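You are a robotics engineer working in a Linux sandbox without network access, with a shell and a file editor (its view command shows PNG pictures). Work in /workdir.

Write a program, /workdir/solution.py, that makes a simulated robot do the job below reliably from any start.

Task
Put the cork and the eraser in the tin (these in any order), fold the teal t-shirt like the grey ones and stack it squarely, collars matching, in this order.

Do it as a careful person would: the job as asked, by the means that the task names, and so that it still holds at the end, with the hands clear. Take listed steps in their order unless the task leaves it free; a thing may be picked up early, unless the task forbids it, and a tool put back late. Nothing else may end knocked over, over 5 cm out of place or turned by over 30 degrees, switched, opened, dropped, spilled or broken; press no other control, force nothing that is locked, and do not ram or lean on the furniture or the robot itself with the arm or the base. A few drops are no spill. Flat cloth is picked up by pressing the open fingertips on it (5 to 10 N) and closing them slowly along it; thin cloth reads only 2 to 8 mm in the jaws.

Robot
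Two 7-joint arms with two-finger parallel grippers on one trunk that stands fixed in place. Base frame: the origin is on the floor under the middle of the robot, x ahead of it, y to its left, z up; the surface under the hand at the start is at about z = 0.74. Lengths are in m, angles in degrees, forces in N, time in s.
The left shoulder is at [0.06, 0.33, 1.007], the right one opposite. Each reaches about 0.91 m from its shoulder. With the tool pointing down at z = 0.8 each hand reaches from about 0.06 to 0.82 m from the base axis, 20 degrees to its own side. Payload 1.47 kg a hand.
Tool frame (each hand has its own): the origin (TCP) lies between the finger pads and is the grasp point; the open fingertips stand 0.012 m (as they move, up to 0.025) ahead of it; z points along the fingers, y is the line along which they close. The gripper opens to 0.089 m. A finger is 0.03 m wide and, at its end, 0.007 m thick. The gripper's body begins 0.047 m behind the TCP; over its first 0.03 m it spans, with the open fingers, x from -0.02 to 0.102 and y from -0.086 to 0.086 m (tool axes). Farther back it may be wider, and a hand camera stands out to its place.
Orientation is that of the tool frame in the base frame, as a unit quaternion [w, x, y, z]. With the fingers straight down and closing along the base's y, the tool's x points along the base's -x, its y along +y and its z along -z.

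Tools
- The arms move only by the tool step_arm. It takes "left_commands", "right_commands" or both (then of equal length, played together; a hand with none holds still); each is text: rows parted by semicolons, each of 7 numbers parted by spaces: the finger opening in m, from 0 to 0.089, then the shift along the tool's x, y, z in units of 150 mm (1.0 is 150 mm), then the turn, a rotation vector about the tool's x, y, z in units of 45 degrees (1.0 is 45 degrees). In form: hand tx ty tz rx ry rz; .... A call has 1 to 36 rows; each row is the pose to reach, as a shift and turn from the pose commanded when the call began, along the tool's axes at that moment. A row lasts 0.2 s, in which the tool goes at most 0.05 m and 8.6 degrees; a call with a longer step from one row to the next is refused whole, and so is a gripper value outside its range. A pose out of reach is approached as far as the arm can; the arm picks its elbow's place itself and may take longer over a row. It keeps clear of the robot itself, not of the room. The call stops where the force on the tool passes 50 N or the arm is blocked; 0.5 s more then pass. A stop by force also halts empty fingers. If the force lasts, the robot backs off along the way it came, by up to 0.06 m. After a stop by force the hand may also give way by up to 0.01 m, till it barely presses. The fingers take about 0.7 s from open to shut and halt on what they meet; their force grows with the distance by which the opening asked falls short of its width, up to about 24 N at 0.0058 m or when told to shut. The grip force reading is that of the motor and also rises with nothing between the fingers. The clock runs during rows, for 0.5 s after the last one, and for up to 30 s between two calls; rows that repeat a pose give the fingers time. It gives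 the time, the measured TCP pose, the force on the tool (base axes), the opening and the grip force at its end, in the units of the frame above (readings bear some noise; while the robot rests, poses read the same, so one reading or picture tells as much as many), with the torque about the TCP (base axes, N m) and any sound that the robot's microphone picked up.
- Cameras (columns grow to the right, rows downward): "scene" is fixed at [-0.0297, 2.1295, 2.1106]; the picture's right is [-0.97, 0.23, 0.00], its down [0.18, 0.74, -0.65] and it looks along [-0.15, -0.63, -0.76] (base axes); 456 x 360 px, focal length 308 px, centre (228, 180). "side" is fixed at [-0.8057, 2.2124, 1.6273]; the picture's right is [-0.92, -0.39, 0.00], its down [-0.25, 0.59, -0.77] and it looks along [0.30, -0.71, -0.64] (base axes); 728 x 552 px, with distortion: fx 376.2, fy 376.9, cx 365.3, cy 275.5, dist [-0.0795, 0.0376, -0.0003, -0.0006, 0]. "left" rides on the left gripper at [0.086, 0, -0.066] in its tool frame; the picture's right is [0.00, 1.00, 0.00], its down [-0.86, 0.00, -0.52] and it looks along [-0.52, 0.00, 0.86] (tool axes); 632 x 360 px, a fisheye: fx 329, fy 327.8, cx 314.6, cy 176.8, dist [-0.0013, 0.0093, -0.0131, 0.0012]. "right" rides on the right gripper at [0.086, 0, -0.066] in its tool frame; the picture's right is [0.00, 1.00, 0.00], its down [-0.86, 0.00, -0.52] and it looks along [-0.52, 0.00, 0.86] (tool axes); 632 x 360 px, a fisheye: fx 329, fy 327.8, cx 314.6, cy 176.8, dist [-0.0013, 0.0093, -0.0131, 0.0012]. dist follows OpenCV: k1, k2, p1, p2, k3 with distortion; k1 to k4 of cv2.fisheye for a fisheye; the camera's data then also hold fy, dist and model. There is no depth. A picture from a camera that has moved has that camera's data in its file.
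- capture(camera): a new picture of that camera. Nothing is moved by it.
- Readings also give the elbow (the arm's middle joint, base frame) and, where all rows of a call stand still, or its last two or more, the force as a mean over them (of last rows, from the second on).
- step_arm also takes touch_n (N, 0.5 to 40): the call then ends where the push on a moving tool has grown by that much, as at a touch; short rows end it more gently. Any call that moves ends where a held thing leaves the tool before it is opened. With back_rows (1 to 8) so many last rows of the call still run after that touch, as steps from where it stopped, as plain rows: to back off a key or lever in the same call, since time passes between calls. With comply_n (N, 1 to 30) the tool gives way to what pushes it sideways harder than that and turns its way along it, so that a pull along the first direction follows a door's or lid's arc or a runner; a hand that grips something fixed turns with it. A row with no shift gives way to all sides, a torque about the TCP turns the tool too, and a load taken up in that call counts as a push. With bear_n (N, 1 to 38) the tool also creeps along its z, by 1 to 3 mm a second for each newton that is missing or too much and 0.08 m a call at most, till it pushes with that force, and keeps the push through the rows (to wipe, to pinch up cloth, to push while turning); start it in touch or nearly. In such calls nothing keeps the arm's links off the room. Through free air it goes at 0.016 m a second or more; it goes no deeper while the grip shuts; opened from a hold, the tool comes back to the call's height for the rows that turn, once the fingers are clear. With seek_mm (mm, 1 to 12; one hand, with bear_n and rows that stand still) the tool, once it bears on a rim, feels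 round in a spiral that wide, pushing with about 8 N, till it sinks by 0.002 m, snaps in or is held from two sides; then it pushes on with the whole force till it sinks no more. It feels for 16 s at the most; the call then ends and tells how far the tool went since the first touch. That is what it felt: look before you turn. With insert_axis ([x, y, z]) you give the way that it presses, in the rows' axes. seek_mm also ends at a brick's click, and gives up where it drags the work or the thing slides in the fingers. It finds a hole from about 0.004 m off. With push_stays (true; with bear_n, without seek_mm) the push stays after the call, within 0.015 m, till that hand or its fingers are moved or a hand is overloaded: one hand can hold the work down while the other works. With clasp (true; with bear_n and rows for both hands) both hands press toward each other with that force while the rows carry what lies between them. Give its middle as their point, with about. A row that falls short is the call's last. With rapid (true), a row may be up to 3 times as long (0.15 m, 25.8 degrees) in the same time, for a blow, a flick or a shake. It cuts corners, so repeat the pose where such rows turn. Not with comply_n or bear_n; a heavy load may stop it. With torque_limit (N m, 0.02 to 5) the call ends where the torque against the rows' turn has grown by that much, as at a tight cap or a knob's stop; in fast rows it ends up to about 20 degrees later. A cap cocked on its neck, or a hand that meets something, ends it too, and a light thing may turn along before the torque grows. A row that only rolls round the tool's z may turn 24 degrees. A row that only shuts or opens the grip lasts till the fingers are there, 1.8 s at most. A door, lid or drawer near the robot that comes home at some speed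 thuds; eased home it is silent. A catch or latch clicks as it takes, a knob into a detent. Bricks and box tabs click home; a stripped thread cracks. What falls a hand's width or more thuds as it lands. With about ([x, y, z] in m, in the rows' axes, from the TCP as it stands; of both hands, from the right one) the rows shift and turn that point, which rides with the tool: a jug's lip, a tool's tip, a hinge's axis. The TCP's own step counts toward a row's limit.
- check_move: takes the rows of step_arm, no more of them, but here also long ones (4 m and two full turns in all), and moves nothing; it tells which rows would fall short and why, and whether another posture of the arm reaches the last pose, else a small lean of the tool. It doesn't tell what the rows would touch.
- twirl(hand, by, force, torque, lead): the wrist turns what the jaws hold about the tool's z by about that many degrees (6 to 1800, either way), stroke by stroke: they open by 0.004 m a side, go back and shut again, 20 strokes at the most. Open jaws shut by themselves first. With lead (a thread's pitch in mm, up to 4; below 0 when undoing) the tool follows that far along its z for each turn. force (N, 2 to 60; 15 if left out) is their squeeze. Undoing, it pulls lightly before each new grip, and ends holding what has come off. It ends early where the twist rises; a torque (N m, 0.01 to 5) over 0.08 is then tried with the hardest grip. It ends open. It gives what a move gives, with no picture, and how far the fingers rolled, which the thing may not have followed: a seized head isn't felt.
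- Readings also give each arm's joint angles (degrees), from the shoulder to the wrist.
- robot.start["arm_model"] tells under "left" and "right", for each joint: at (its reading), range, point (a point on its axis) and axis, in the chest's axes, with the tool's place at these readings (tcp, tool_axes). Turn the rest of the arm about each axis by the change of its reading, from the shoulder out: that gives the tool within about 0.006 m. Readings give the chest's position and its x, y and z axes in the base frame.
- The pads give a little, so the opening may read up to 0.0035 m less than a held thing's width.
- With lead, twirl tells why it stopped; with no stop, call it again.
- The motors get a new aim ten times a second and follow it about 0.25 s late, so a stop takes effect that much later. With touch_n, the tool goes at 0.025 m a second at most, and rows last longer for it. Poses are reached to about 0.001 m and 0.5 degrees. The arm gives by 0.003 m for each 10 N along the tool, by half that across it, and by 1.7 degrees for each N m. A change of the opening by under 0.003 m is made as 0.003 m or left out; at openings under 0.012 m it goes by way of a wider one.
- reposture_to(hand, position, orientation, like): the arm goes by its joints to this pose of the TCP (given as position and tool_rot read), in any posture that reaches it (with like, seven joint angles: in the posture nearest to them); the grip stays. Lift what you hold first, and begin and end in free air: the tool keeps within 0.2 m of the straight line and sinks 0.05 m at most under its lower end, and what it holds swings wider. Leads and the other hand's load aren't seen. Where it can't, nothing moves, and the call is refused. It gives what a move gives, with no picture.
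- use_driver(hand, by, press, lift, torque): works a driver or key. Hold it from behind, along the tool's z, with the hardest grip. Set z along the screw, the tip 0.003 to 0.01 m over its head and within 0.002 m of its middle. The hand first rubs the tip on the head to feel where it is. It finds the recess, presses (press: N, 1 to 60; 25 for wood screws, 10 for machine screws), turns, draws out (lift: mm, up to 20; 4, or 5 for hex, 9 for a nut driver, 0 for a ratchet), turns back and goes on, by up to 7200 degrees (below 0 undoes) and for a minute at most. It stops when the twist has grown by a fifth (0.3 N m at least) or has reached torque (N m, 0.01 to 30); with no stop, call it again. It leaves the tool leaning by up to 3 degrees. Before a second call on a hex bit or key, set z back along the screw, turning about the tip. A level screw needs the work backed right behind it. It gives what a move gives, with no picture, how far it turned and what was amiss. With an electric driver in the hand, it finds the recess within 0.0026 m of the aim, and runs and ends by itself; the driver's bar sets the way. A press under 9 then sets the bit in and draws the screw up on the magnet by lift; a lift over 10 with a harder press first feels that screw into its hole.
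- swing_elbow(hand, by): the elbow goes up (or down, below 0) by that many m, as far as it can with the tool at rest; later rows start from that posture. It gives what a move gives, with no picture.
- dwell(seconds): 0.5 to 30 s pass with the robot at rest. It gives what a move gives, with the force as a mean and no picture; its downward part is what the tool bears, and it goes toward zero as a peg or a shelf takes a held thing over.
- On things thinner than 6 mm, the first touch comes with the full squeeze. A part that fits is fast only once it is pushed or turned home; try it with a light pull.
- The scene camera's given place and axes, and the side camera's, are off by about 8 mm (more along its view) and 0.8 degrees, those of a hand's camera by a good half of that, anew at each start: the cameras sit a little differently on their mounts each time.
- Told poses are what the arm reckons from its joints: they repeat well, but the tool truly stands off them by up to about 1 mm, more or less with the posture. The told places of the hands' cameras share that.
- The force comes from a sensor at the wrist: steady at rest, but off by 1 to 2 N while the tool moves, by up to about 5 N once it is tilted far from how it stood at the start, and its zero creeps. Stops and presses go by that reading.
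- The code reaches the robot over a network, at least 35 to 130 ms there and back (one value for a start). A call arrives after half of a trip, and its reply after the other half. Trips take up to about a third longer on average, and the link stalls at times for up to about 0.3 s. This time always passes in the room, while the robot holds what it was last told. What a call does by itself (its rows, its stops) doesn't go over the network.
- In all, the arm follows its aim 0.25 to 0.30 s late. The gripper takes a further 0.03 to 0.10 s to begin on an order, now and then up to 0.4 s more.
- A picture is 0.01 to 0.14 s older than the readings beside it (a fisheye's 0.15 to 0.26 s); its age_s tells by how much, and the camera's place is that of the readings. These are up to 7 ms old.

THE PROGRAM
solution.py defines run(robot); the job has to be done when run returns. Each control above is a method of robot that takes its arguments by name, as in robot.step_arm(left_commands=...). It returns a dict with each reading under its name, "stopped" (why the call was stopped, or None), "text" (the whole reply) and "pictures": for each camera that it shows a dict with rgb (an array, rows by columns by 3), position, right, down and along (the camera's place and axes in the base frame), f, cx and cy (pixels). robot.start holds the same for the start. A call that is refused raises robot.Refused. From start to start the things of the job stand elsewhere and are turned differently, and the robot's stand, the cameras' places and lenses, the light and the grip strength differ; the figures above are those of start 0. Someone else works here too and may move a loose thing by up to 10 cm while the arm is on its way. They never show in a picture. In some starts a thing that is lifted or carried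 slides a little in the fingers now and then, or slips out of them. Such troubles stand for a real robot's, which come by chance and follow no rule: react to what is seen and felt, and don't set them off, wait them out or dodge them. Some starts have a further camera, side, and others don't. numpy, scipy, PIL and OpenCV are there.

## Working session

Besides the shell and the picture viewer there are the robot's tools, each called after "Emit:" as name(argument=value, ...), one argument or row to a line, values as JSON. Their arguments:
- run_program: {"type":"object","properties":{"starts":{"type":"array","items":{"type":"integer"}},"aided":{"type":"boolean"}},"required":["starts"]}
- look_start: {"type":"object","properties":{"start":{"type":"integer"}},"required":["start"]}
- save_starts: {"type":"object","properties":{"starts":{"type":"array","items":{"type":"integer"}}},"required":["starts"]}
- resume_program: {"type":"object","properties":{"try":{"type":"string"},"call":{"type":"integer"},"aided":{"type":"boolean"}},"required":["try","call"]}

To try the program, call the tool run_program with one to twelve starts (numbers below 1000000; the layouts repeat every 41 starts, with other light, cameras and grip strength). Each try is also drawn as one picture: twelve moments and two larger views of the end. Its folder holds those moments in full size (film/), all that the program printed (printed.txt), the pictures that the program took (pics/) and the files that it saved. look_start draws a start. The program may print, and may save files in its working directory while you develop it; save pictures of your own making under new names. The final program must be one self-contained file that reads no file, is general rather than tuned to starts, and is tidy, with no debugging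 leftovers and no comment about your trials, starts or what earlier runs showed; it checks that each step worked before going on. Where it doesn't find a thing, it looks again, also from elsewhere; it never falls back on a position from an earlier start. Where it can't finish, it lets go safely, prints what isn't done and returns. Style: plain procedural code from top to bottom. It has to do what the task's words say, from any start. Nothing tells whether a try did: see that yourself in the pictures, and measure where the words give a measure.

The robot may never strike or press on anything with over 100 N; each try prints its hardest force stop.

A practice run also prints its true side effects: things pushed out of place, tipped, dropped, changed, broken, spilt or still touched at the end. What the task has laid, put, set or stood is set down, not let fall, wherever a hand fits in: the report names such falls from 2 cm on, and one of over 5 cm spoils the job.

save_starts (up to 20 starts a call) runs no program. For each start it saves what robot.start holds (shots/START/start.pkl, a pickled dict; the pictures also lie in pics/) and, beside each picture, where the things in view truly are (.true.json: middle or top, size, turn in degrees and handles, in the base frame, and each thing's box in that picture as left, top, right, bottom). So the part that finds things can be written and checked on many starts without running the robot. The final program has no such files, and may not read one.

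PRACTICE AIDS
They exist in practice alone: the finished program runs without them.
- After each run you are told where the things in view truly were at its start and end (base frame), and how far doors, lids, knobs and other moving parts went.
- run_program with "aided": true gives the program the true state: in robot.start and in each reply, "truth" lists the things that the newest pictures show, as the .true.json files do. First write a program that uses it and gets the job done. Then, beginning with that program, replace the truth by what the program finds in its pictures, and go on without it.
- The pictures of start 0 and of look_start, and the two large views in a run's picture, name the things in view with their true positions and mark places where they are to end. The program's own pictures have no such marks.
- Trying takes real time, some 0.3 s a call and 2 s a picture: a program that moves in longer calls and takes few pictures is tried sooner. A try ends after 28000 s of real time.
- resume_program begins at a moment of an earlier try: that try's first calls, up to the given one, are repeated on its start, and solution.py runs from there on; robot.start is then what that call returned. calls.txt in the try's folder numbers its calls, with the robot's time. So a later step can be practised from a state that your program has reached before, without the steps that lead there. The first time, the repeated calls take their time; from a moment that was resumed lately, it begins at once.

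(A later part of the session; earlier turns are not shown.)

Emit:
run_program(
  starts=[0,7,11,15,19,30,20,35,12,27,33,3],
  aided=true,
)

```text
start 0: the program crashed; ended at 8 s after 5 calls; force stops 0; side effects: none; picture: runs/022_start0/film.png
truly, at the start (base frame, m): cork middle [0.401, -0.205, 0.757], turned -32.0 degrees; tin top [0.754, -0.316, 0.744], turned -68.0 degrees; eraser middle [0.349, 0.251, 0.748], turned 150.0 degrees; teal t-shirt middle [0.521, 0.02, 0.742], its own corners (two of the hem, then the upper outer ends) [[0.29, -0.146, 0.742], [0.289, 0.187, 0.742], [0.636, 0.273, 0.743], [0.636, -0.232, 0.743]], the middle of its top edge [0.724, 0.02, 0.742], 100% lying open; palette middle [0.393, 0.383, 0.749], turned -90.0 degrees; thimble cup middle [0.32, 0.381, 0.753], turned -90.0 degrees; model cradle middle [0.486, 0.41, 0.747], turned -90.0 degrees; folded grey t-shirt middle [0.426, -0.428, 0.771], turned -88.0 degrees; wooden painting handle middle [0.398, 0.453, 0.768], turned -90.0 degrees; folded grey t-shirt middle [0.436, -0.424, 0.75], turned -91.0 degrees; coal store middle [0.582, 0.44, 0.774], turned -90.0 degrees; thimble cup middle [0.32, 0.443, 0.753], turned -90.0 degrees
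truly, at the end (base frame, m): cork middle [0.401, -0.205, 0.757], turned -32.0 degrees; tin top [0.754, -0.316, 0.744], turned -68.0 degrees; eraser middle [0.349, 0.251, 0.748], turned 150.0 degrees; teal t-shirt middle [0.521, 0.02, 0.742], its own corners (two of the hem, then the upper outer ends) [[0.29, -0.146, 0.742], [0.289, 0.187, 0.742], [0.636, 0.273, 0.743], [0.636, -0.232, 0.743]], the middle of its top edge [0.724, 0.02, 0.742], 100% lying open; thimble cup middle [0.32, 0.443, 0.753], turned -90.0 degrees; thimble cup middle [0.32, 0.381, 0.753], turned -90.0 degrees; wooden painting handle middle [0.398, 0.453, 0.768], turned -90.0 degrees; palette middle [0.393, 0.383, 0.749], turned -90.0 degrees; purple brush middle [0.374, 0.566, 0.756], turned 1.0 degrees; drip tray middle [0.315, 0.579, 0.746], turned -90.0 degrees; model cradle middle [0.486, 0.41, 0.747], turned -90.0 degrees; coal store middle [0.582, 0.44, 0.774], turned -90.0 degrees
Traceback (most recent call last):
  File "solution.py", line 673, in run
    p = max(truth("folded"), key=lambda t: t["centre"][2])["centre"]
        ~~~^^^^^^^^^^^^^^^^^^^^^^^^^^^^^^^^^^^^^^^^^^^^^^^
ValueError: max() iterable argument is empty

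start 7: the program crashed; ended at 8 s after 5 calls; force stops 0; side effects: none; picture: runs/022_start7/film.png
truly, at the start (base frame, m): cork middle [0.388, -0.223, 0.757], turned -51.0 degrees; tin top [0.759, -0.398, 0.744], turned -112.0 degrees; eraser middle [0.423, 0.314, 0.748], turned 24.0 degrees; teal t-shirt middle [0.571, 0.02, 0.742], its own corners (two of the hem, then the upper outer ends) [[0.34, -0.146, 0.742], [0.339, 0.187, 0.742], [0.686, 0.273, 0.743], [0.686, -0.232, 0.743]], the middle of its top edge [0.774, 0.02, 0.742], 100% lying open; palette middle [0.443, 0.383, 0.749], turned -90.0 degrees; thimble cup middle [0.37, 0.381, 0.753], turned -90.0 degrees; folded grey t-shirt middle [0.5, -0.417, 0.771], turned -89.0 degrees; folded grey t-shirt middle [0.51, -0.413, 0.75], turned -91.0 degrees; wooden painting handle middle [0.448, 0.453, 0.768], turned -90.0 degrees; model cradle middle [0.536, 0.41, 0.747], turned -90.0 degrees; thimble cup middle [0.37, 0.443, 0.753], turned -90.0 degrees; coal store middle [0.632, 0.44, 0.774], turned -90.0 degrees
truly, at the end (base frame, m): cork middle [0.388, -0.223, 0.757], turned -51.0 degrees; tin top [0.759, -0.398, 0.744], turned -112.0 degrees; eraser middle [0.423, 0.314, 0.748], turned 24.0 degrees; teal t-shirt middle [0.571, 0.02, 0.742], its own corners (two of the hem, then the upper outer ends) [[0.34, -0.146, 0.742], [0.339, 0.187, 0.742], [0.686, 0.273, 0.743], [0.686, -0.232, 0.743]], the middle of its top edge [0.774, 0.02, 0.742], 100% lying open; thimble cup middle [0.37, 0.443, 0.753], turned -90.0 degrees; thimble cup middle [0.37, 0.381, 0.753], turned -90.0 degrees; wooden painting handle middle [0.448, 0.453, 0.768], turned -90.0 degrees; palette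 middle [0.443, 0.383, 0.749], turned -90.0 degrees; drip tray middle [0.365, 0.579, 0.746], turned -90.0 degrees; purple brush middle [0.424, 0.566, 0.756], turned 1.0 degrees; model cradle middle [0.536, 0.41, 0.747], turned -90.0 degrees; coal store middle [0.632, 0.44, 0.774], turned -90.0 degrees
Traceback (most recent call last):
  File "solution.py", line 673, in run
    p = max(truth("folded"), key=lambda t: t["centre"][2])["centre"]
        ~~~^^^^^^^^^^^^^^^^^^^^^^^^^^^^^^^^^^^^^^^^^^^^^^^
ValueError: max() iterable argument is empty

start 11: the program crashed; ended at 8 s after 5 calls; force stops 0; side effects: none; picture: runs/022_start11/film.png
truly, at the start (base frame, m): cork middle [0.32, -0.166, 0.757], turned -106.0 degrees; tin top [0.652, -0.258, 0.744], turned -89.0 degrees; eraser middle [0.432, 0.353, 0.748], turned -26.0 degrees; teal t-shirt middle [0.471, 0.07, 0.742], its own corners (two of the hem, then the upper outer ends) [[0.24, -0.097, 0.742], [0.24, 0.236, 0.742], [0.586, 0.322, 0.743], [0.586, -0.182, 0.743]], the middle of its top edge [0.674, 0.07, 0.742], 100% lying open; folded grey t-shirt middle [0.364, -0.332, 0.771], turned -108.0 degrees; folded grey t-shirt middle [0.373, -0.33, 0.75], turned -111.0 degrees; tin middle [0.652, -0.258, 0.75], turned -89.0 degrees; palette middle [0.343, 0.433, 0.749], turned -90.0 degrees; model cradle middle [0.436, 0.46, 0.747], turned -90.0 degrees
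truly, at the end (base frame, m): cork middle [0.32, -0.166, 0.757], turned -106.0 degrees; tin top [0.652, -0.258, 0.744], turned -89.0 degrees; eraser middle [0.432, 0.353, 0.748], turned -26.0 degrees; teal t-shirt middle [0.471, 0.07, 0.742], its own corners (two of the hem, then the upper outer ends) [[0.24, -0.097, 0.742], [0.24, 0.236, 0.742], [0.586, 0.322, 0.743], [0.586, -0.182, 0.743]], the middle of its top edge [0.674, 0.07, 0.742], 100% lying open; thimble cup middle [0.27, 0.431, 0.753], turned -90.0 degrees; wooden painting handle middle [0.348, 0.503, 0.768], turned -90.0 degrees; palette middle [0.343, 0.433, 0.749], turned -90.0 degrees; thimble cup middle [0.27, 0.493, 0.753], turned -90.0 degrees; model cradle middle [0.436, 0.46, 0.747], turned -90.0 degrees; purple brush middle [0.324, 0.616, 0.756], turned 1.0 degrees; coal store middle [0.532, 0.49, 0.774], turned -90.0 degrees; drip tray middle [0.265, 0.629, 0.746], turned -90.0 degrees
Traceback (most recent call last):
  File "solution.py", line 673, in run
    p = max(truth("folded"), key=lambda t: t["centre"][2])["centre"]
        ~~~^^^^^^^^^^^^^^^^^^^^^^^^^^^^^^^^^^^^^^^^^^^^^^^
ValueError: max() iterable argument is empty

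start 15: the program crashed; ended at 9 s after 5 calls; force stops 0; side effects: none; picture: runs/022_start15/film.png
truly, at the start (base frame, m): cork middle [0.438, -0.161, 0.757], turned -109.0 degrees; tin top [0.797, -0.28, 0.744], turned -110.0 degrees; eraser middle [0.433, 0.346, 0.748], turned -50.0 degrees; teal t-shirt middle [0.521, 0.07, 0.742], its own corners (two of the hem, then the upper outer ends) [[0.29, -0.097, 0.742], [0.29, 0.236, 0.742], [0.636, 0.322, 0.743], [0.636, -0.182, 0.743]], the middle of its top edge [0.724, 0.07, 0.742], 100% lying open; folded grey t-shirt middle [0.533, -0.335, 0.771], turned -65.0 degrees; folded grey t-shirt middle [0.54, -0.329, 0.75], turned -67.0 degrees; palette middle [0.393, 0.433, 0.749], turned -90.0 degrees; thimble cup middle [0.32, 0.431, 0.753], turned -90.0 degrees; model cradle middle [0.486, 0.46, 0.747], turned -90.0 degrees; wooden painting handle middle [0.398, 0.503, 0.768], turned -90.0 degrees; coal store middle [0.582, 0.49, 0.774], turned -90.0 degrees; thimble cup middle [0.32, 0.493, 0.753], turned -90.0 degrees
truly, at the end (base frame, m): cork middle [0.438, -0.161, 0.757], turned -109.0 degrees; tin top [0.797, -0.28, 0.744], turned -110.0 degrees; eraser middle [0.433, 0.346, 0.748], turned -50.0 degrees; teal t-shirt middle [0.521, 0.07, 0.742], its own corners (two of the hem, then the upper outer ends) [[0.29, -0.097, 0.742], [0.29, 0.236, 0.742], [0.636, 0.322, 0.743], [0.636, -0.182, 0.743]], the middle of its top edge [0.724, 0.07, 0.742], 100% lying open; thimble cup middle [0.32, 0.431, 0.753], turned -90.0 degrees; thimble cup middle [0.32, 0.493, 0.753], turned -90.0 degrees; wooden painting handle middle [0.398, 0.503, 0.768], turned -90.0 degrees; palette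 middle [0.393, 0.433, 0.749], turned -90.0 degrees; model cradle middle [0.486, 0.46, 0.747], turned -90.0 degrees; purple brush middle [0.374, 0.616, 0.756], turned 1.0 degrees; drip tray middle [0.315, 0.629, 0.746], turned -90.0 degrees; coal store middle [0.582, 0.49, 0.774], turned -90.0 degrees
Traceback (most recent call last):
  File "solution.py", line 673, in run
    p = max(truth("folded"), key=lambda t: t["centre"][2])["centre"]
        ~~~^^^^^^^^^^^^^^^^^^^^^^^^^^^^^^^^^^^^^^^^^^^^^^^
ValueError: max() iterable argument is empty

start 19: the program crashed; ended at 9 s after 5 calls; force stops 0; side effects: none; picture: runs/022_start19/film.png
truly, at the start (base frame, m): cork middle [0.479, -0.307, 0.757], turned -143.0 degrees; tin top [0.665, -0.447, 0.744], turned -74.0 degrees; eraser middle [0.447, 0.236, 0.748], turned -69.0 degrees; teal t-shirt middle [0.471, -0.03, 0.742], its own corners (two of the hem, then the upper outer ends) [[0.24, -0.196, 0.742], [0.239, 0.137, 0.742], [0.586, 0.223, 0.743], [0.586, -0.282, 0.743]], the middle of its top edge [0.674, -0.03, 0.742], 100% lying open; folded grey t-shirt middle [0.4, -0.467, 0.771], turned -82.0 degrees; folded grey t-shirt middle [0.412, -0.456, 0.75], turned -84.0 degrees; tin middle [0.665, -0.447, 0.75], turned -74.0 degrees; palette middle [0.343, 0.333, 0.749], turned -90.0 degrees; thimble cup middle [0.27, 0.331, 0.753], turned -90.0 degrees; model cradle middle [0.436, 0.36, 0.747], turned -90.0 degrees; wooden painting handle middle [0.348, 0.403, 0.768], turned -90.0 degrees
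truly, at the end (base frame, m): cork middle [0.479, -0.307, 0.757], turned -143.0 degrees; tin top [0.665, -0.447, 0.744], turned -74.0 degrees; eraser middle [0.447, 0.236, 0.748], turned -69.0 degrees; teal t-shirt middle [0.471, -0.03, 0.742], its own corners (two of the hem, then the upper outer ends) [[0.24, -0.196, 0.742], [0.239, 0.137, 0.742], [0.586, 0.223, 0.743], [0.586, -0.282, 0.743]], the middle of its top edge [0.674, -0.03, 0.742], 100% lying open; wooden painting handle middle [0.348, 0.403, 0.768], turned -90.0 degrees; thimble cup middle [0.27, 0.393, 0.753], turned -90.0 degrees; purple brush middle [0.324, 0.516, 0.756], turned 1.0 degrees; thimble cup middle [0.27, 0.331, 0.753], turned -90.0 degrees; palette middle [0.343, 0.333, 0.749], turned -90.0 degrees; drip tray middle [0.265, 0.529, 0.746], turned -90.0 degrees; model cradle middle [0.436, 0.36, 0.747], turned -90.0 degrees; coal store middle [0.532, 0.39, 0.774], turned -90.0 degrees; red round brush middle [0.282, 0.722, 0.756], turned 1.0 degrees; red round brush middle [0.324, 0.722, 0.756], turned 1.0 degrees
Traceback (most recent call last):
  File "solution.py", line 673, in run
    p = max(truth("folded"), key=lambda t: t["centre"][2])["centre"]
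        ~~~^^^^^^^^^^^^^^^^^^^^^^^^^^^^^^^^^^^^^^^^^^^^^^^
ValueError: max() iterable argument is empty

start 30: the program crashed; ended at 8 s after 5 calls; force stops 0; side effects: none; picture: runs/022_start30/film.png
truly, at the start (base frame, m): cork middle [0.266, -0.164, 0.757], turned -95.0 degrees; tin top [0.647, -0.295, 0.744], turned -103.0 degrees; eraser middle [0.405, 0.318, 0.748], turned -56.0 degrees; teal t-shirt middle [0.471, 0.07, 0.742], its own corners (two of the hem, then the upper outer ends) [[0.24, -0.096, 0.742], [0.239, 0.237, 0.742], [0.586, 0.323, 0.743], [0.586, -0.182, 0.743]], the middle of its top edge [0.674, 0.07, 0.742], 100% lying open; folded grey t-shirt middle [0.355, -0.31, 0.771], turned -97.0 degrees; folded grey t-shirt middle [0.365, -0.314, 0.75], turned -100.0 degrees; tin middle [0.647, -0.295, 0.75], turned -103.0 degrees; palette middle [0.343, 0.433, 0.749], turned -90.0 degrees; model cradle middle [0.436, 0.46, 0.747], turned -90.0 degrees; thimble cup middle [0.27, 0.431, 0.753], turned -90.0 degrees; coal store middle [0.532, 0.49, 0.774], turned -90.0 degrees
truly, at the end (base frame, m): cork middle [0.266, -0.164, 0.757], turned -95.0 degrees; tin top [0.647, -0.295, 0.744], turned -103.0 degrees; eraser middle [0.405, 0.318, 0.748], turned -56.0 degrees; teal t-shirt middle [0.471, 0.07, 0.742], its own corners (two of the hem, then the upper outer ends) [[0.24, -0.096, 0.742], [0.239, 0.237, 0.742], [0.586, 0.323, 0.743], [0.586, -0.182, 0.743]], the middle of its top edge [0.674, 0.07, 0.742], 100% lying open; thimble cup middle [0.27, 0.431, 0.753], turned -90.0 degrees; wooden painting handle middle [0.348, 0.503, 0.768], turned -90.0 degrees; palette middle [0.343, 0.433, 0.749],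 turned -90.0 degrees; thimble cup middle [0.27, 0.493, 0.753], turned -90.0 degrees; model cradle middle [0.436, 0.46, 0.747], turned -90.0 degrees; purple brush middle [0.324, 0.616, 0.756], turned 1.0 degrees; coal store middle [0.532, 0.49, 0.774], turned -90.0 degrees; drip tray middle [0.265, 0.629, 0.746], turned -90.0 degrees
Traceback (most recent call last):
  File "solution.py", line 673, in run
    p = max(truth("folded"), key=lambda t: t["centre"][2])["centre"]
        ~~~^^^^^^^^^^^^^^^^^^^^^^^^^^^^^^^^^^^^^^^^^^^^^^^
ValueError: max() iterable argument is empty

start 20: the program crashed; ended at 9 s after 5 calls; force stops 0; side effects: none; picture: runs/022_start20/film.png
truly, at the start (base frame, m): cork middle [0.42, -0.122, 0.757], turned -55.0 degrees; tin top [0.697, -0.286, 0.744], turned -91.0 degrees; eraser middle [0.256, 0.272, 0.748], turned -64.0 degrees; teal t-shirt middle [0.471, 0.07, 0.742], its own corners (two of the hem, then the upper outer ends) [[0.24, -0.097, 0.742], [0.24, 0.236, 0.742], [0.586, 0.322, 0.743], [0.586, -0.182, 0.743]], the middle of its top edge [0.674, 0.07, 0.742], 100% lying open; folded grey t-shirt middle [0.375, -0.337, 0.771], turned -78.0 degrees; folded grey t-shirt middle [0.385, -0.324, 0.75], turned -81.0 degrees; palette middle [0.343, 0.433, 0.749], turned -90.0 degrees; tin middle [0.697, -0.286, 0.75], turned -91.0 degrees; model cradle middle [0.436, 0.46, 0.747], turned -90.0 degrees; thimble cup middle [0.27, 0.431, 0.753], turned -90.0 degrees; coal store middle [0.532, 0.49, 0.774], turned -90.0 degrees; wooden painting handle middle [0.348, 0.503, 0.768], turned -90.0 degrees
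truly, at the end (base frame, m): cork middle [0.42, -0.122, 0.757], turned -55.0 degrees; tin top [0.697, -0.286, 0.744], turned -91.0 degrees; eraser middle [0.256, 0.272, 0.748], turned -64.0 degrees; teal t-shirt middle [0.471, 0.07, 0.742], its own corners (two of the hem, then the upper outer ends) [[0.24, -0.097, 0.742], [0.24, 0.236, 0.742], [0.586, 0.322, 0.743], [0.586, -0.182, 0.743]], the middle of its top edge [0.674, 0.07, 0.742], 100% lying open; thimble cup middle [0.27, 0.431, 0.753], turned -90.0 degrees; wooden painting handle middle [0.348, 0.503, 0.768], turned -90.0 degrees; palette middle [0.343, 0.433, 0.749], turned -90.0 degrees; thimble cup middle [0.27, 0.493, 0.753], turned -90.0 degrees; model cradle middle [0.436, 0.46, 0.747], turned -90.0 degrees; purple brush middle [0.324, 0.616, 0.756], turned 1.0 degrees; coal store middle [0.532, 0.49, 0.774], turned -90.0 degrees; drip tray middle [0.265, 0.629, 0.746], turned -90.0 degrees
Traceback (most recent call last):
  File "solution.py", line 673, in run
    p = max(truth("folded"), key=lambda t: t["centre"][2])["centre"]
        ~~~^^^^^^^^^^^^^^^^^^^^^^^^^^^^^^^^^^^^^^^^^^^^^^^
ValueError: max() iterable argument is empty

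start 35: the program crashed; ended at 8 s after 5 calls; force stops 0; side effects: none; picture: runs/022_start35/film.png
truly, at the start (base frame, m): cork middle [0.348, -0.299, 0.757], turned -104.0 degrees; tin top [0.664, -0.41, 0.744], turned -96.0 degrees; eraser middle [0.277, 0.258, 0.748], turned 140.0 degrees; teal t-shirt middle [0.471, -0.03, 0.742], its own corners (two of the hem, then the upper outer ends) [[0.24, -0.197, 0.742], [0.24, 0.136, 0.742], [0.586, 0.222, 0.743], [0.586, -0.282, 0.743]], the middle of its top edge [0.674, -0.03, 0.742], 100% lying open; folded grey t-shirt middle [0.438, -0.457, 0.771], turned -93.0 degrees; folded grey t-shirt middle [0.448, -0.456, 0.75], turned -95.0 degrees; palette middle [0.343, 0.333, 0.749], turned -90.0 degrees; thimble cup middle [0.27, 0.331, 0.753], turned -90.0 degrees; model cradle middle [0.436, 0.36, 0.747], turned -90.0 degrees
truly, at the end (base frame, m): cork middle [0.348, -0.299, 0.757], turned -104.0 degrees; tin top [0.664, -0.41, 0.744], turned -96.0 degrees; eraser middle [0.277, 0.258, 0.748], turned 140.0 degrees; teal t-shirt middle [0.471, -0.03, 0.742], its own corners (two of the hem, then the upper outer ends) [[0.24, -0.197, 0.742], [0.24, 0.136, 0.742], [0.586, 0.222, 0.743], [0.586, -0.282, 0.743]], the middle of its top edge [0.674, -0.03, 0.742], 100% lying open; wooden painting handle middle [0.348, 0.403, 0.768], turned -90.0 degrees; thimble cup middle [0.27, 0.393, 0.753], turned -90.0 degrees; purple brush middle [0.324, 0.516, 0.756], turned 1.0 degrees; thimble cup middle [0.27, 0.331, 0.753], turned -90.0 degrees; palette middle [0.343, 0.333, 0.749], turned -90.0 degrees; drip tray middle [0.265, 0.529, 0.746], turned -90.0 degrees; model cradle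 middle [0.436, 0.36, 0.747], turned -90.0 degrees; coal store middle [0.532, 0.39, 0.774], turned -90.0 degrees; red round brush middle [0.282, 0.722, 0.756], turned 1.0 degrees; red round brush middle [0.324, 0.722, 0.756], turned 1.0 degrees
Traceback (most recent call last):
  File "solution.py", line 673, in run
    p = max(truth("folded"), key=lambda t: t["centre"][2])["centre"]
        ~~~^^^^^^^^^^^^^^^^^^^^^^^^^^^^^^^^^^^^^^^^^^^^^^^
ValueError: max() iterable argument is empty

start 12: the program crashed; ended at 8 s after 5 calls; force stops 0; side effects: none; picture: runs/022_start12/film.png
truly, at the start (base frame, m): cork middle [0.386, -0.178, 0.757], turned -106.0 degrees; tin top [0.746, -0.298, 0.744], turned -94.0 degrees; eraser middle [0.333, 0.295, 0.748], turned 4.0 degrees; teal t-shirt middle [0.471, 0.07, 0.742], its own corners (two of the hem, then the upper outer ends) [[0.24, -0.096, 0.742], [0.239, 0.237, 0.742], [0.586, 0.323, 0.743], [0.586, -0.182, 0.743]], the middle of its top edge [0.674, 0.07, 0.742], 100% lying open; folded grey t-shirt middle [0.467, -0.327, 0.771], turned -96.0 degrees; folded grey t-shirt middle [0.477, -0.33, 0.75], turned -98.0 degrees; tin middle [0.746, -0.298, 0.75], turned -94.0 degrees; palette middle [0.343, 0.433, 0.749], turned -90.0 degrees; model cradle middle [0.436, 0.46, 0.747], turned -90.0 degrees; thimble cup middle [0.27, 0.431, 0.753], turned -90.0 degrees; coal store middle [0.532, 0.49, 0.774], turned -90.0 degrees; wooden painting handle middle [0.348, 0.503, 0.768], turned -90.0 degrees; thimble cup middle [0.27, 0.493, 0.753], turned -90.0 degrees
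truly, at the end (base frame, m): cork middle [0.386, -0.178, 0.757], turned -106.0 degrees; tin top [0.746, -0.298, 0.744], turned -94.0 degrees; eraser middle [0.333, 0.295, 0.748], turned 4.0 degrees; teal t-shirt middle [0.471, 0.07, 0.742], its own corners (two of the hem, then the upper outer ends) [[0.24, -0.096, 0.742], [0.239, 0.237, 0.742], [0.586, 0.323, 0.743], [0.586, -0.182, 0.743]], the middle of its top edge [0.674, 0.07, 0.742], 100% lying open; thimble cup middle [0.27, 0.431, 0.753], turned -90.0 degrees; wooden painting handle middle [0.348, 0.503, 0.768], turned -90.0 degrees; palette middle [0.343, 0.433, 0.749], turned -90.0 degrees; thimble cup middle [0.27, 0.493, 0.753], turned -90.0 degrees; model cradle middle [0.436, 0.46, 0.747], turned -90.0 degrees; purple brush middle [0.324, 0.616, 0.756], turned 1.0 degrees; coal store middle [0.532, 0.49, 0.774], turned -90.0 degrees; drip tray middle [0.265, 0.629, 0.746], turned -90.0 degrees
Traceback (most recent call last):
  File "solution.py", line 673, in run
    p = max(truth("folded"), key=lambda t: t["centre"][2])["centre"]
        ~~~^^^^^^^^^^^^^^^^^^^^^^^^^^^^^^^^^^^^^^^^^^^^^^^
ValueError: max() iterable argument is empty

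start 27: the program crashed; ended at 11 s after 5 calls; force stops 0; side effects: none; picture: runs/022_start27/film.png
truly, at the start (base frame, m): cork middle [0.443, -0.175, 0.757], turned -88.0 degrees; tin top [0.723, -0.33, 0.744], turned -90.0 degrees; eraser middle [0.453, 0.242, 0.748], turned -109.0 degrees; teal t-shirt middle [0.571, 0.02, 0.742], its own corners (two of the hem, then the upper outer ends) [[0.34, -0.147, 0.742], [0.34, 0.186, 0.742], [0.686, 0.272, 0.743], [0.686, -0.232, 0.743]], the middle of its top edge [0.774, 0.02, 0.742], 100% lying open; folded grey t-shirt middle [0.505, -0.376, 0.771], turned -92.0 degrees; folded grey t-shirt middle [0.515, -0.375, 0.75], turned -95.0 degrees; palette middle [0.443, 0.383, 0.749], turned -90.0 degrees; thimble cup middle [0.37, 0.381, 0.753], turned -90.0 degrees; model cradle middle [0.536, 0.41, 0.747], turned -90.0 degrees; tin middle [0.723, -0.33, 0.75], turned -90.0 degrees; wooden painting handle middle [0.448, 0.453, 0.768], turned -90.0 degrees; thimble cup middle [0.37, 0.443, 0.753], turned -90.0 degrees; coal store middle [0.632, 0.44, 0.774], turned -90.0 degrees
truly, at the end (base frame, m): cork middle [0.443, -0.175, 0.757], turned -88.0 degrees; tin top [0.723, -0.33, 0.744], turned -90.0 degrees; eraser middle [0.453, 0.242, 0.748], turned -109.0 degrees; teal t-shirt middle [0.571, 0.02, 0.742], its own corners (two of the hem, then the upper outer ends) [[0.34, -0.147, 0.742], [0.34, 0.186, 0.742], [0.686, 0.272, 0.743], [0.686, -0.232, 0.743]], the middle of its top edge [0.774, 0.02, 0.742], 100% lying open; thimble cup middle [0.37, 0.443, 0.753], turned -90.0 degrees; thimble cup middle [0.37, 0.381, 0.753], turned -90.0 degrees; wooden painting handle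 middle [0.448, 0.453, 0.768], turned -90.0 degrees; palette middle [0.443, 0.383, 0.749], turned -90.0 degrees; drip tray middle [0.365, 0.579, 0.746], turned -90.0 degrees; purple brush middle [0.424, 0.566, 0.756], turned 1.0 degrees; model cradle middle [0.536, 0.41, 0.747], turned -90.0 degrees; coal store middle [0.632, 0.44, 0.774], turned -90.0 degrees
Traceback (most recent call last):
  File "solution.py", line 673, in run
    p = max(truth("folded"), key=lambda t: t["centre"][2])["centre"]
        ~~~^^^^^^^^^^^^^^^^^^^^^^^^^^^^^^^^^^^^^^^^^^^^^^^
ValueError: max() iterable argument is empty

start 33: the program crashed; ended at 9 s after 5 calls; force stops 0; side effects: none; picture: runs/022_start33/film.png
truly, at the start (base frame, m): cork middle [0.25, -0.122, 0.757], turned -76.0 degrees; tin top [0.684, -0.305, 0.744], turned -74.0 degrees; eraser middle [0.307, 0.276, 0.748], turned -16.0 degrees; teal t-shirt middle [0.471, 0.07, 0.742], its own corners (two of the hem, then the upper outer ends) [[0.24, -0.096, 0.742], [0.239, 0.237, 0.742], [0.586, 0.323, 0.743], [0.586, -0.182, 0.743]], the middle of its top edge [0.674, 0.07, 0.742], 100% lying open; folded grey t-shirt middle [0.408, -0.339, 0.771], turned -100.0 degrees; folded grey t-shirt middle [0.418, -0.342, 0.75], turned -102.0 degrees; tin middle [0.684, -0.305, 0.75], turned -74.0 degrees; palette middle [0.343, 0.433, 0.749], turned -90.0 degrees; model cradle middle [0.436, 0.46, 0.747], turned -90.0 degrees; thimble cup middle [0.27, 0.431, 0.753], turned -90.0 degrees; coal store middle [0.532, 0.49, 0.774], turned -90.0 degrees; wooden painting handle middle [0.348, 0.503, 0.768], turned -90.0 degrees; thimble cup middle [0.27, 0.493, 0.753], turned -90.0 degrees
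truly, at the end (base frame, m): cork middle [0.25, -0.122, 0.757], turned -76.0 degrees; tin top [0.684, -0.305, 0.744], turned -74.0 degrees; eraser middle [0.307, 0.276, 0.748], turned -16.0 degrees; teal t-shirt middle [0.471, 0.07, 0.742], its own corners (two of the hem, then the upper outer ends) [[0.24, -0.096, 0.742], [0.239, 0.237, 0.742], [0.586, 0.323, 0.743], [0.586, -0.182, 0.743]], the middle of its top edge [0.674, 0.07, 0.742], 100% lying open; thimble cup middle [0.27, 0.431, 0.753], turned -90.0 degrees; wooden painting handle middle [0.348, 0.503, 0.768], turned -90.0 degrees; palette middle [0.343, 0.433, 0.749], turned -90.0 degrees; thimble cup middle [0.27, 0.493, 0.753], turned -90.0 degrees; model cradle middle [0.436, 0.46, 0.747], turned -90.0 degrees; purple brush middle [0.324, 0.616, 0.756], turned 1.0 degrees; coal store middle [0.532, 0.49, 0.774], turned -90.0 degrees; drip tray middle [0.265, 0.629, 0.746], turned -90.0 degrees
Traceback (most recent call last):
  File "solution.py", line 673, in run
    p = max(truth("folded"), key=lambda t: t["centre"][2])["centre"]
        ~~~^^^^^^^^^^^^^^^^^^^^^^^^^^^^^^^^^^^^^^^^^^^^^^^
ValueError: max() iterable argument is empty

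start 3: the program crashed; ended at 8 s after 5 calls; force stops 0; side effects: none; picture: runs/022_start3/film.png
truly, at the start (base frame, m): cork middle [0.42, -0.216, 0.757], turned -59.0 degrees; tin top [0.722, -0.368, 0.744], turned -96.0 degrees; eraser middle [0.439, 0.238, 0.748], turned 108.0 degrees; teal t-shirt middle [0.521, 0.02, 0.742], its own corners (two of the hem, then the upper outer ends) [[0.29, -0.147, 0.742], [0.29, 0.186, 0.742], [0.636, 0.272, 0.743], [0.636, -0.232, 0.743]], the middle of its top edge [0.724, 0.02, 0.742], 100% lying open; folded grey t-shirt middle [0.449, -0.424, 0.771], turned -86.0 degrees; folded grey t-shirt middle [0.461, -0.418, 0.75], turned -89.0 degrees; palette middle [0.393, 0.383, 0.749], turned -90.0 degrees; thimble cup middle [0.32, 0.381, 0.753], turned -90.0 degrees; tin middle [0.722, -0.368, 0.75], turned -96.0 degrees
truly, at the end (base frame, m): cork middle [0.42, -0.216, 0.757], turned -59.0 degrees; tin top [0.722, -0.368, 0.744], turned -96.0 degrees; eraser middle [0.439, 0.238, 0.748], turned 108.0 degrees; teal t-shirt middle [0.521, 0.02, 0.742], its own corners (two of the hem, then the upper outer ends) [[0.29, -0.147, 0.742], [0.29, 0.186, 0.742], [0.636, 0.272, 0.743], [0.636, -0.232, 0.743]], the middle of its top edge [0.724, 0.02, 0.742], 100% lying open; thimble cup middle [0.32, 0.443, 0.753], turned -90.0 degrees; thimble cup middle [0.32, 0.381, 0.753], turned -90.0 degrees; wooden painting handle middle [0.398, 0.453, 0.768], turned -90.0 degrees; palette middle [0.393, 0.383, 0.749], turned -90.0 degrees; purple brush middle [0.374, 0.566, 0.756], turned 1.0 degrees; drip tray middle [0.315, 0.579, 0.746], turned -90.0 degrees; model cradle middle [0.486, 0.41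, 0.747], turned -90.0 degrees; coal store middle [0.582, 0.44, 0.774], turned -90.0 degrees
Traceback (most recent call last):
  File "solution.py", line 673, in run
    p = max(truth("folded"), key=lambda t: t["centre"][2])["centre"]
        ~~~^^^^^^^^^^^^^^^^^^^^^^^^^^^^^^^^^^^^^^^^^^^^^^^
ValueError: max() iterable argument is empty
```

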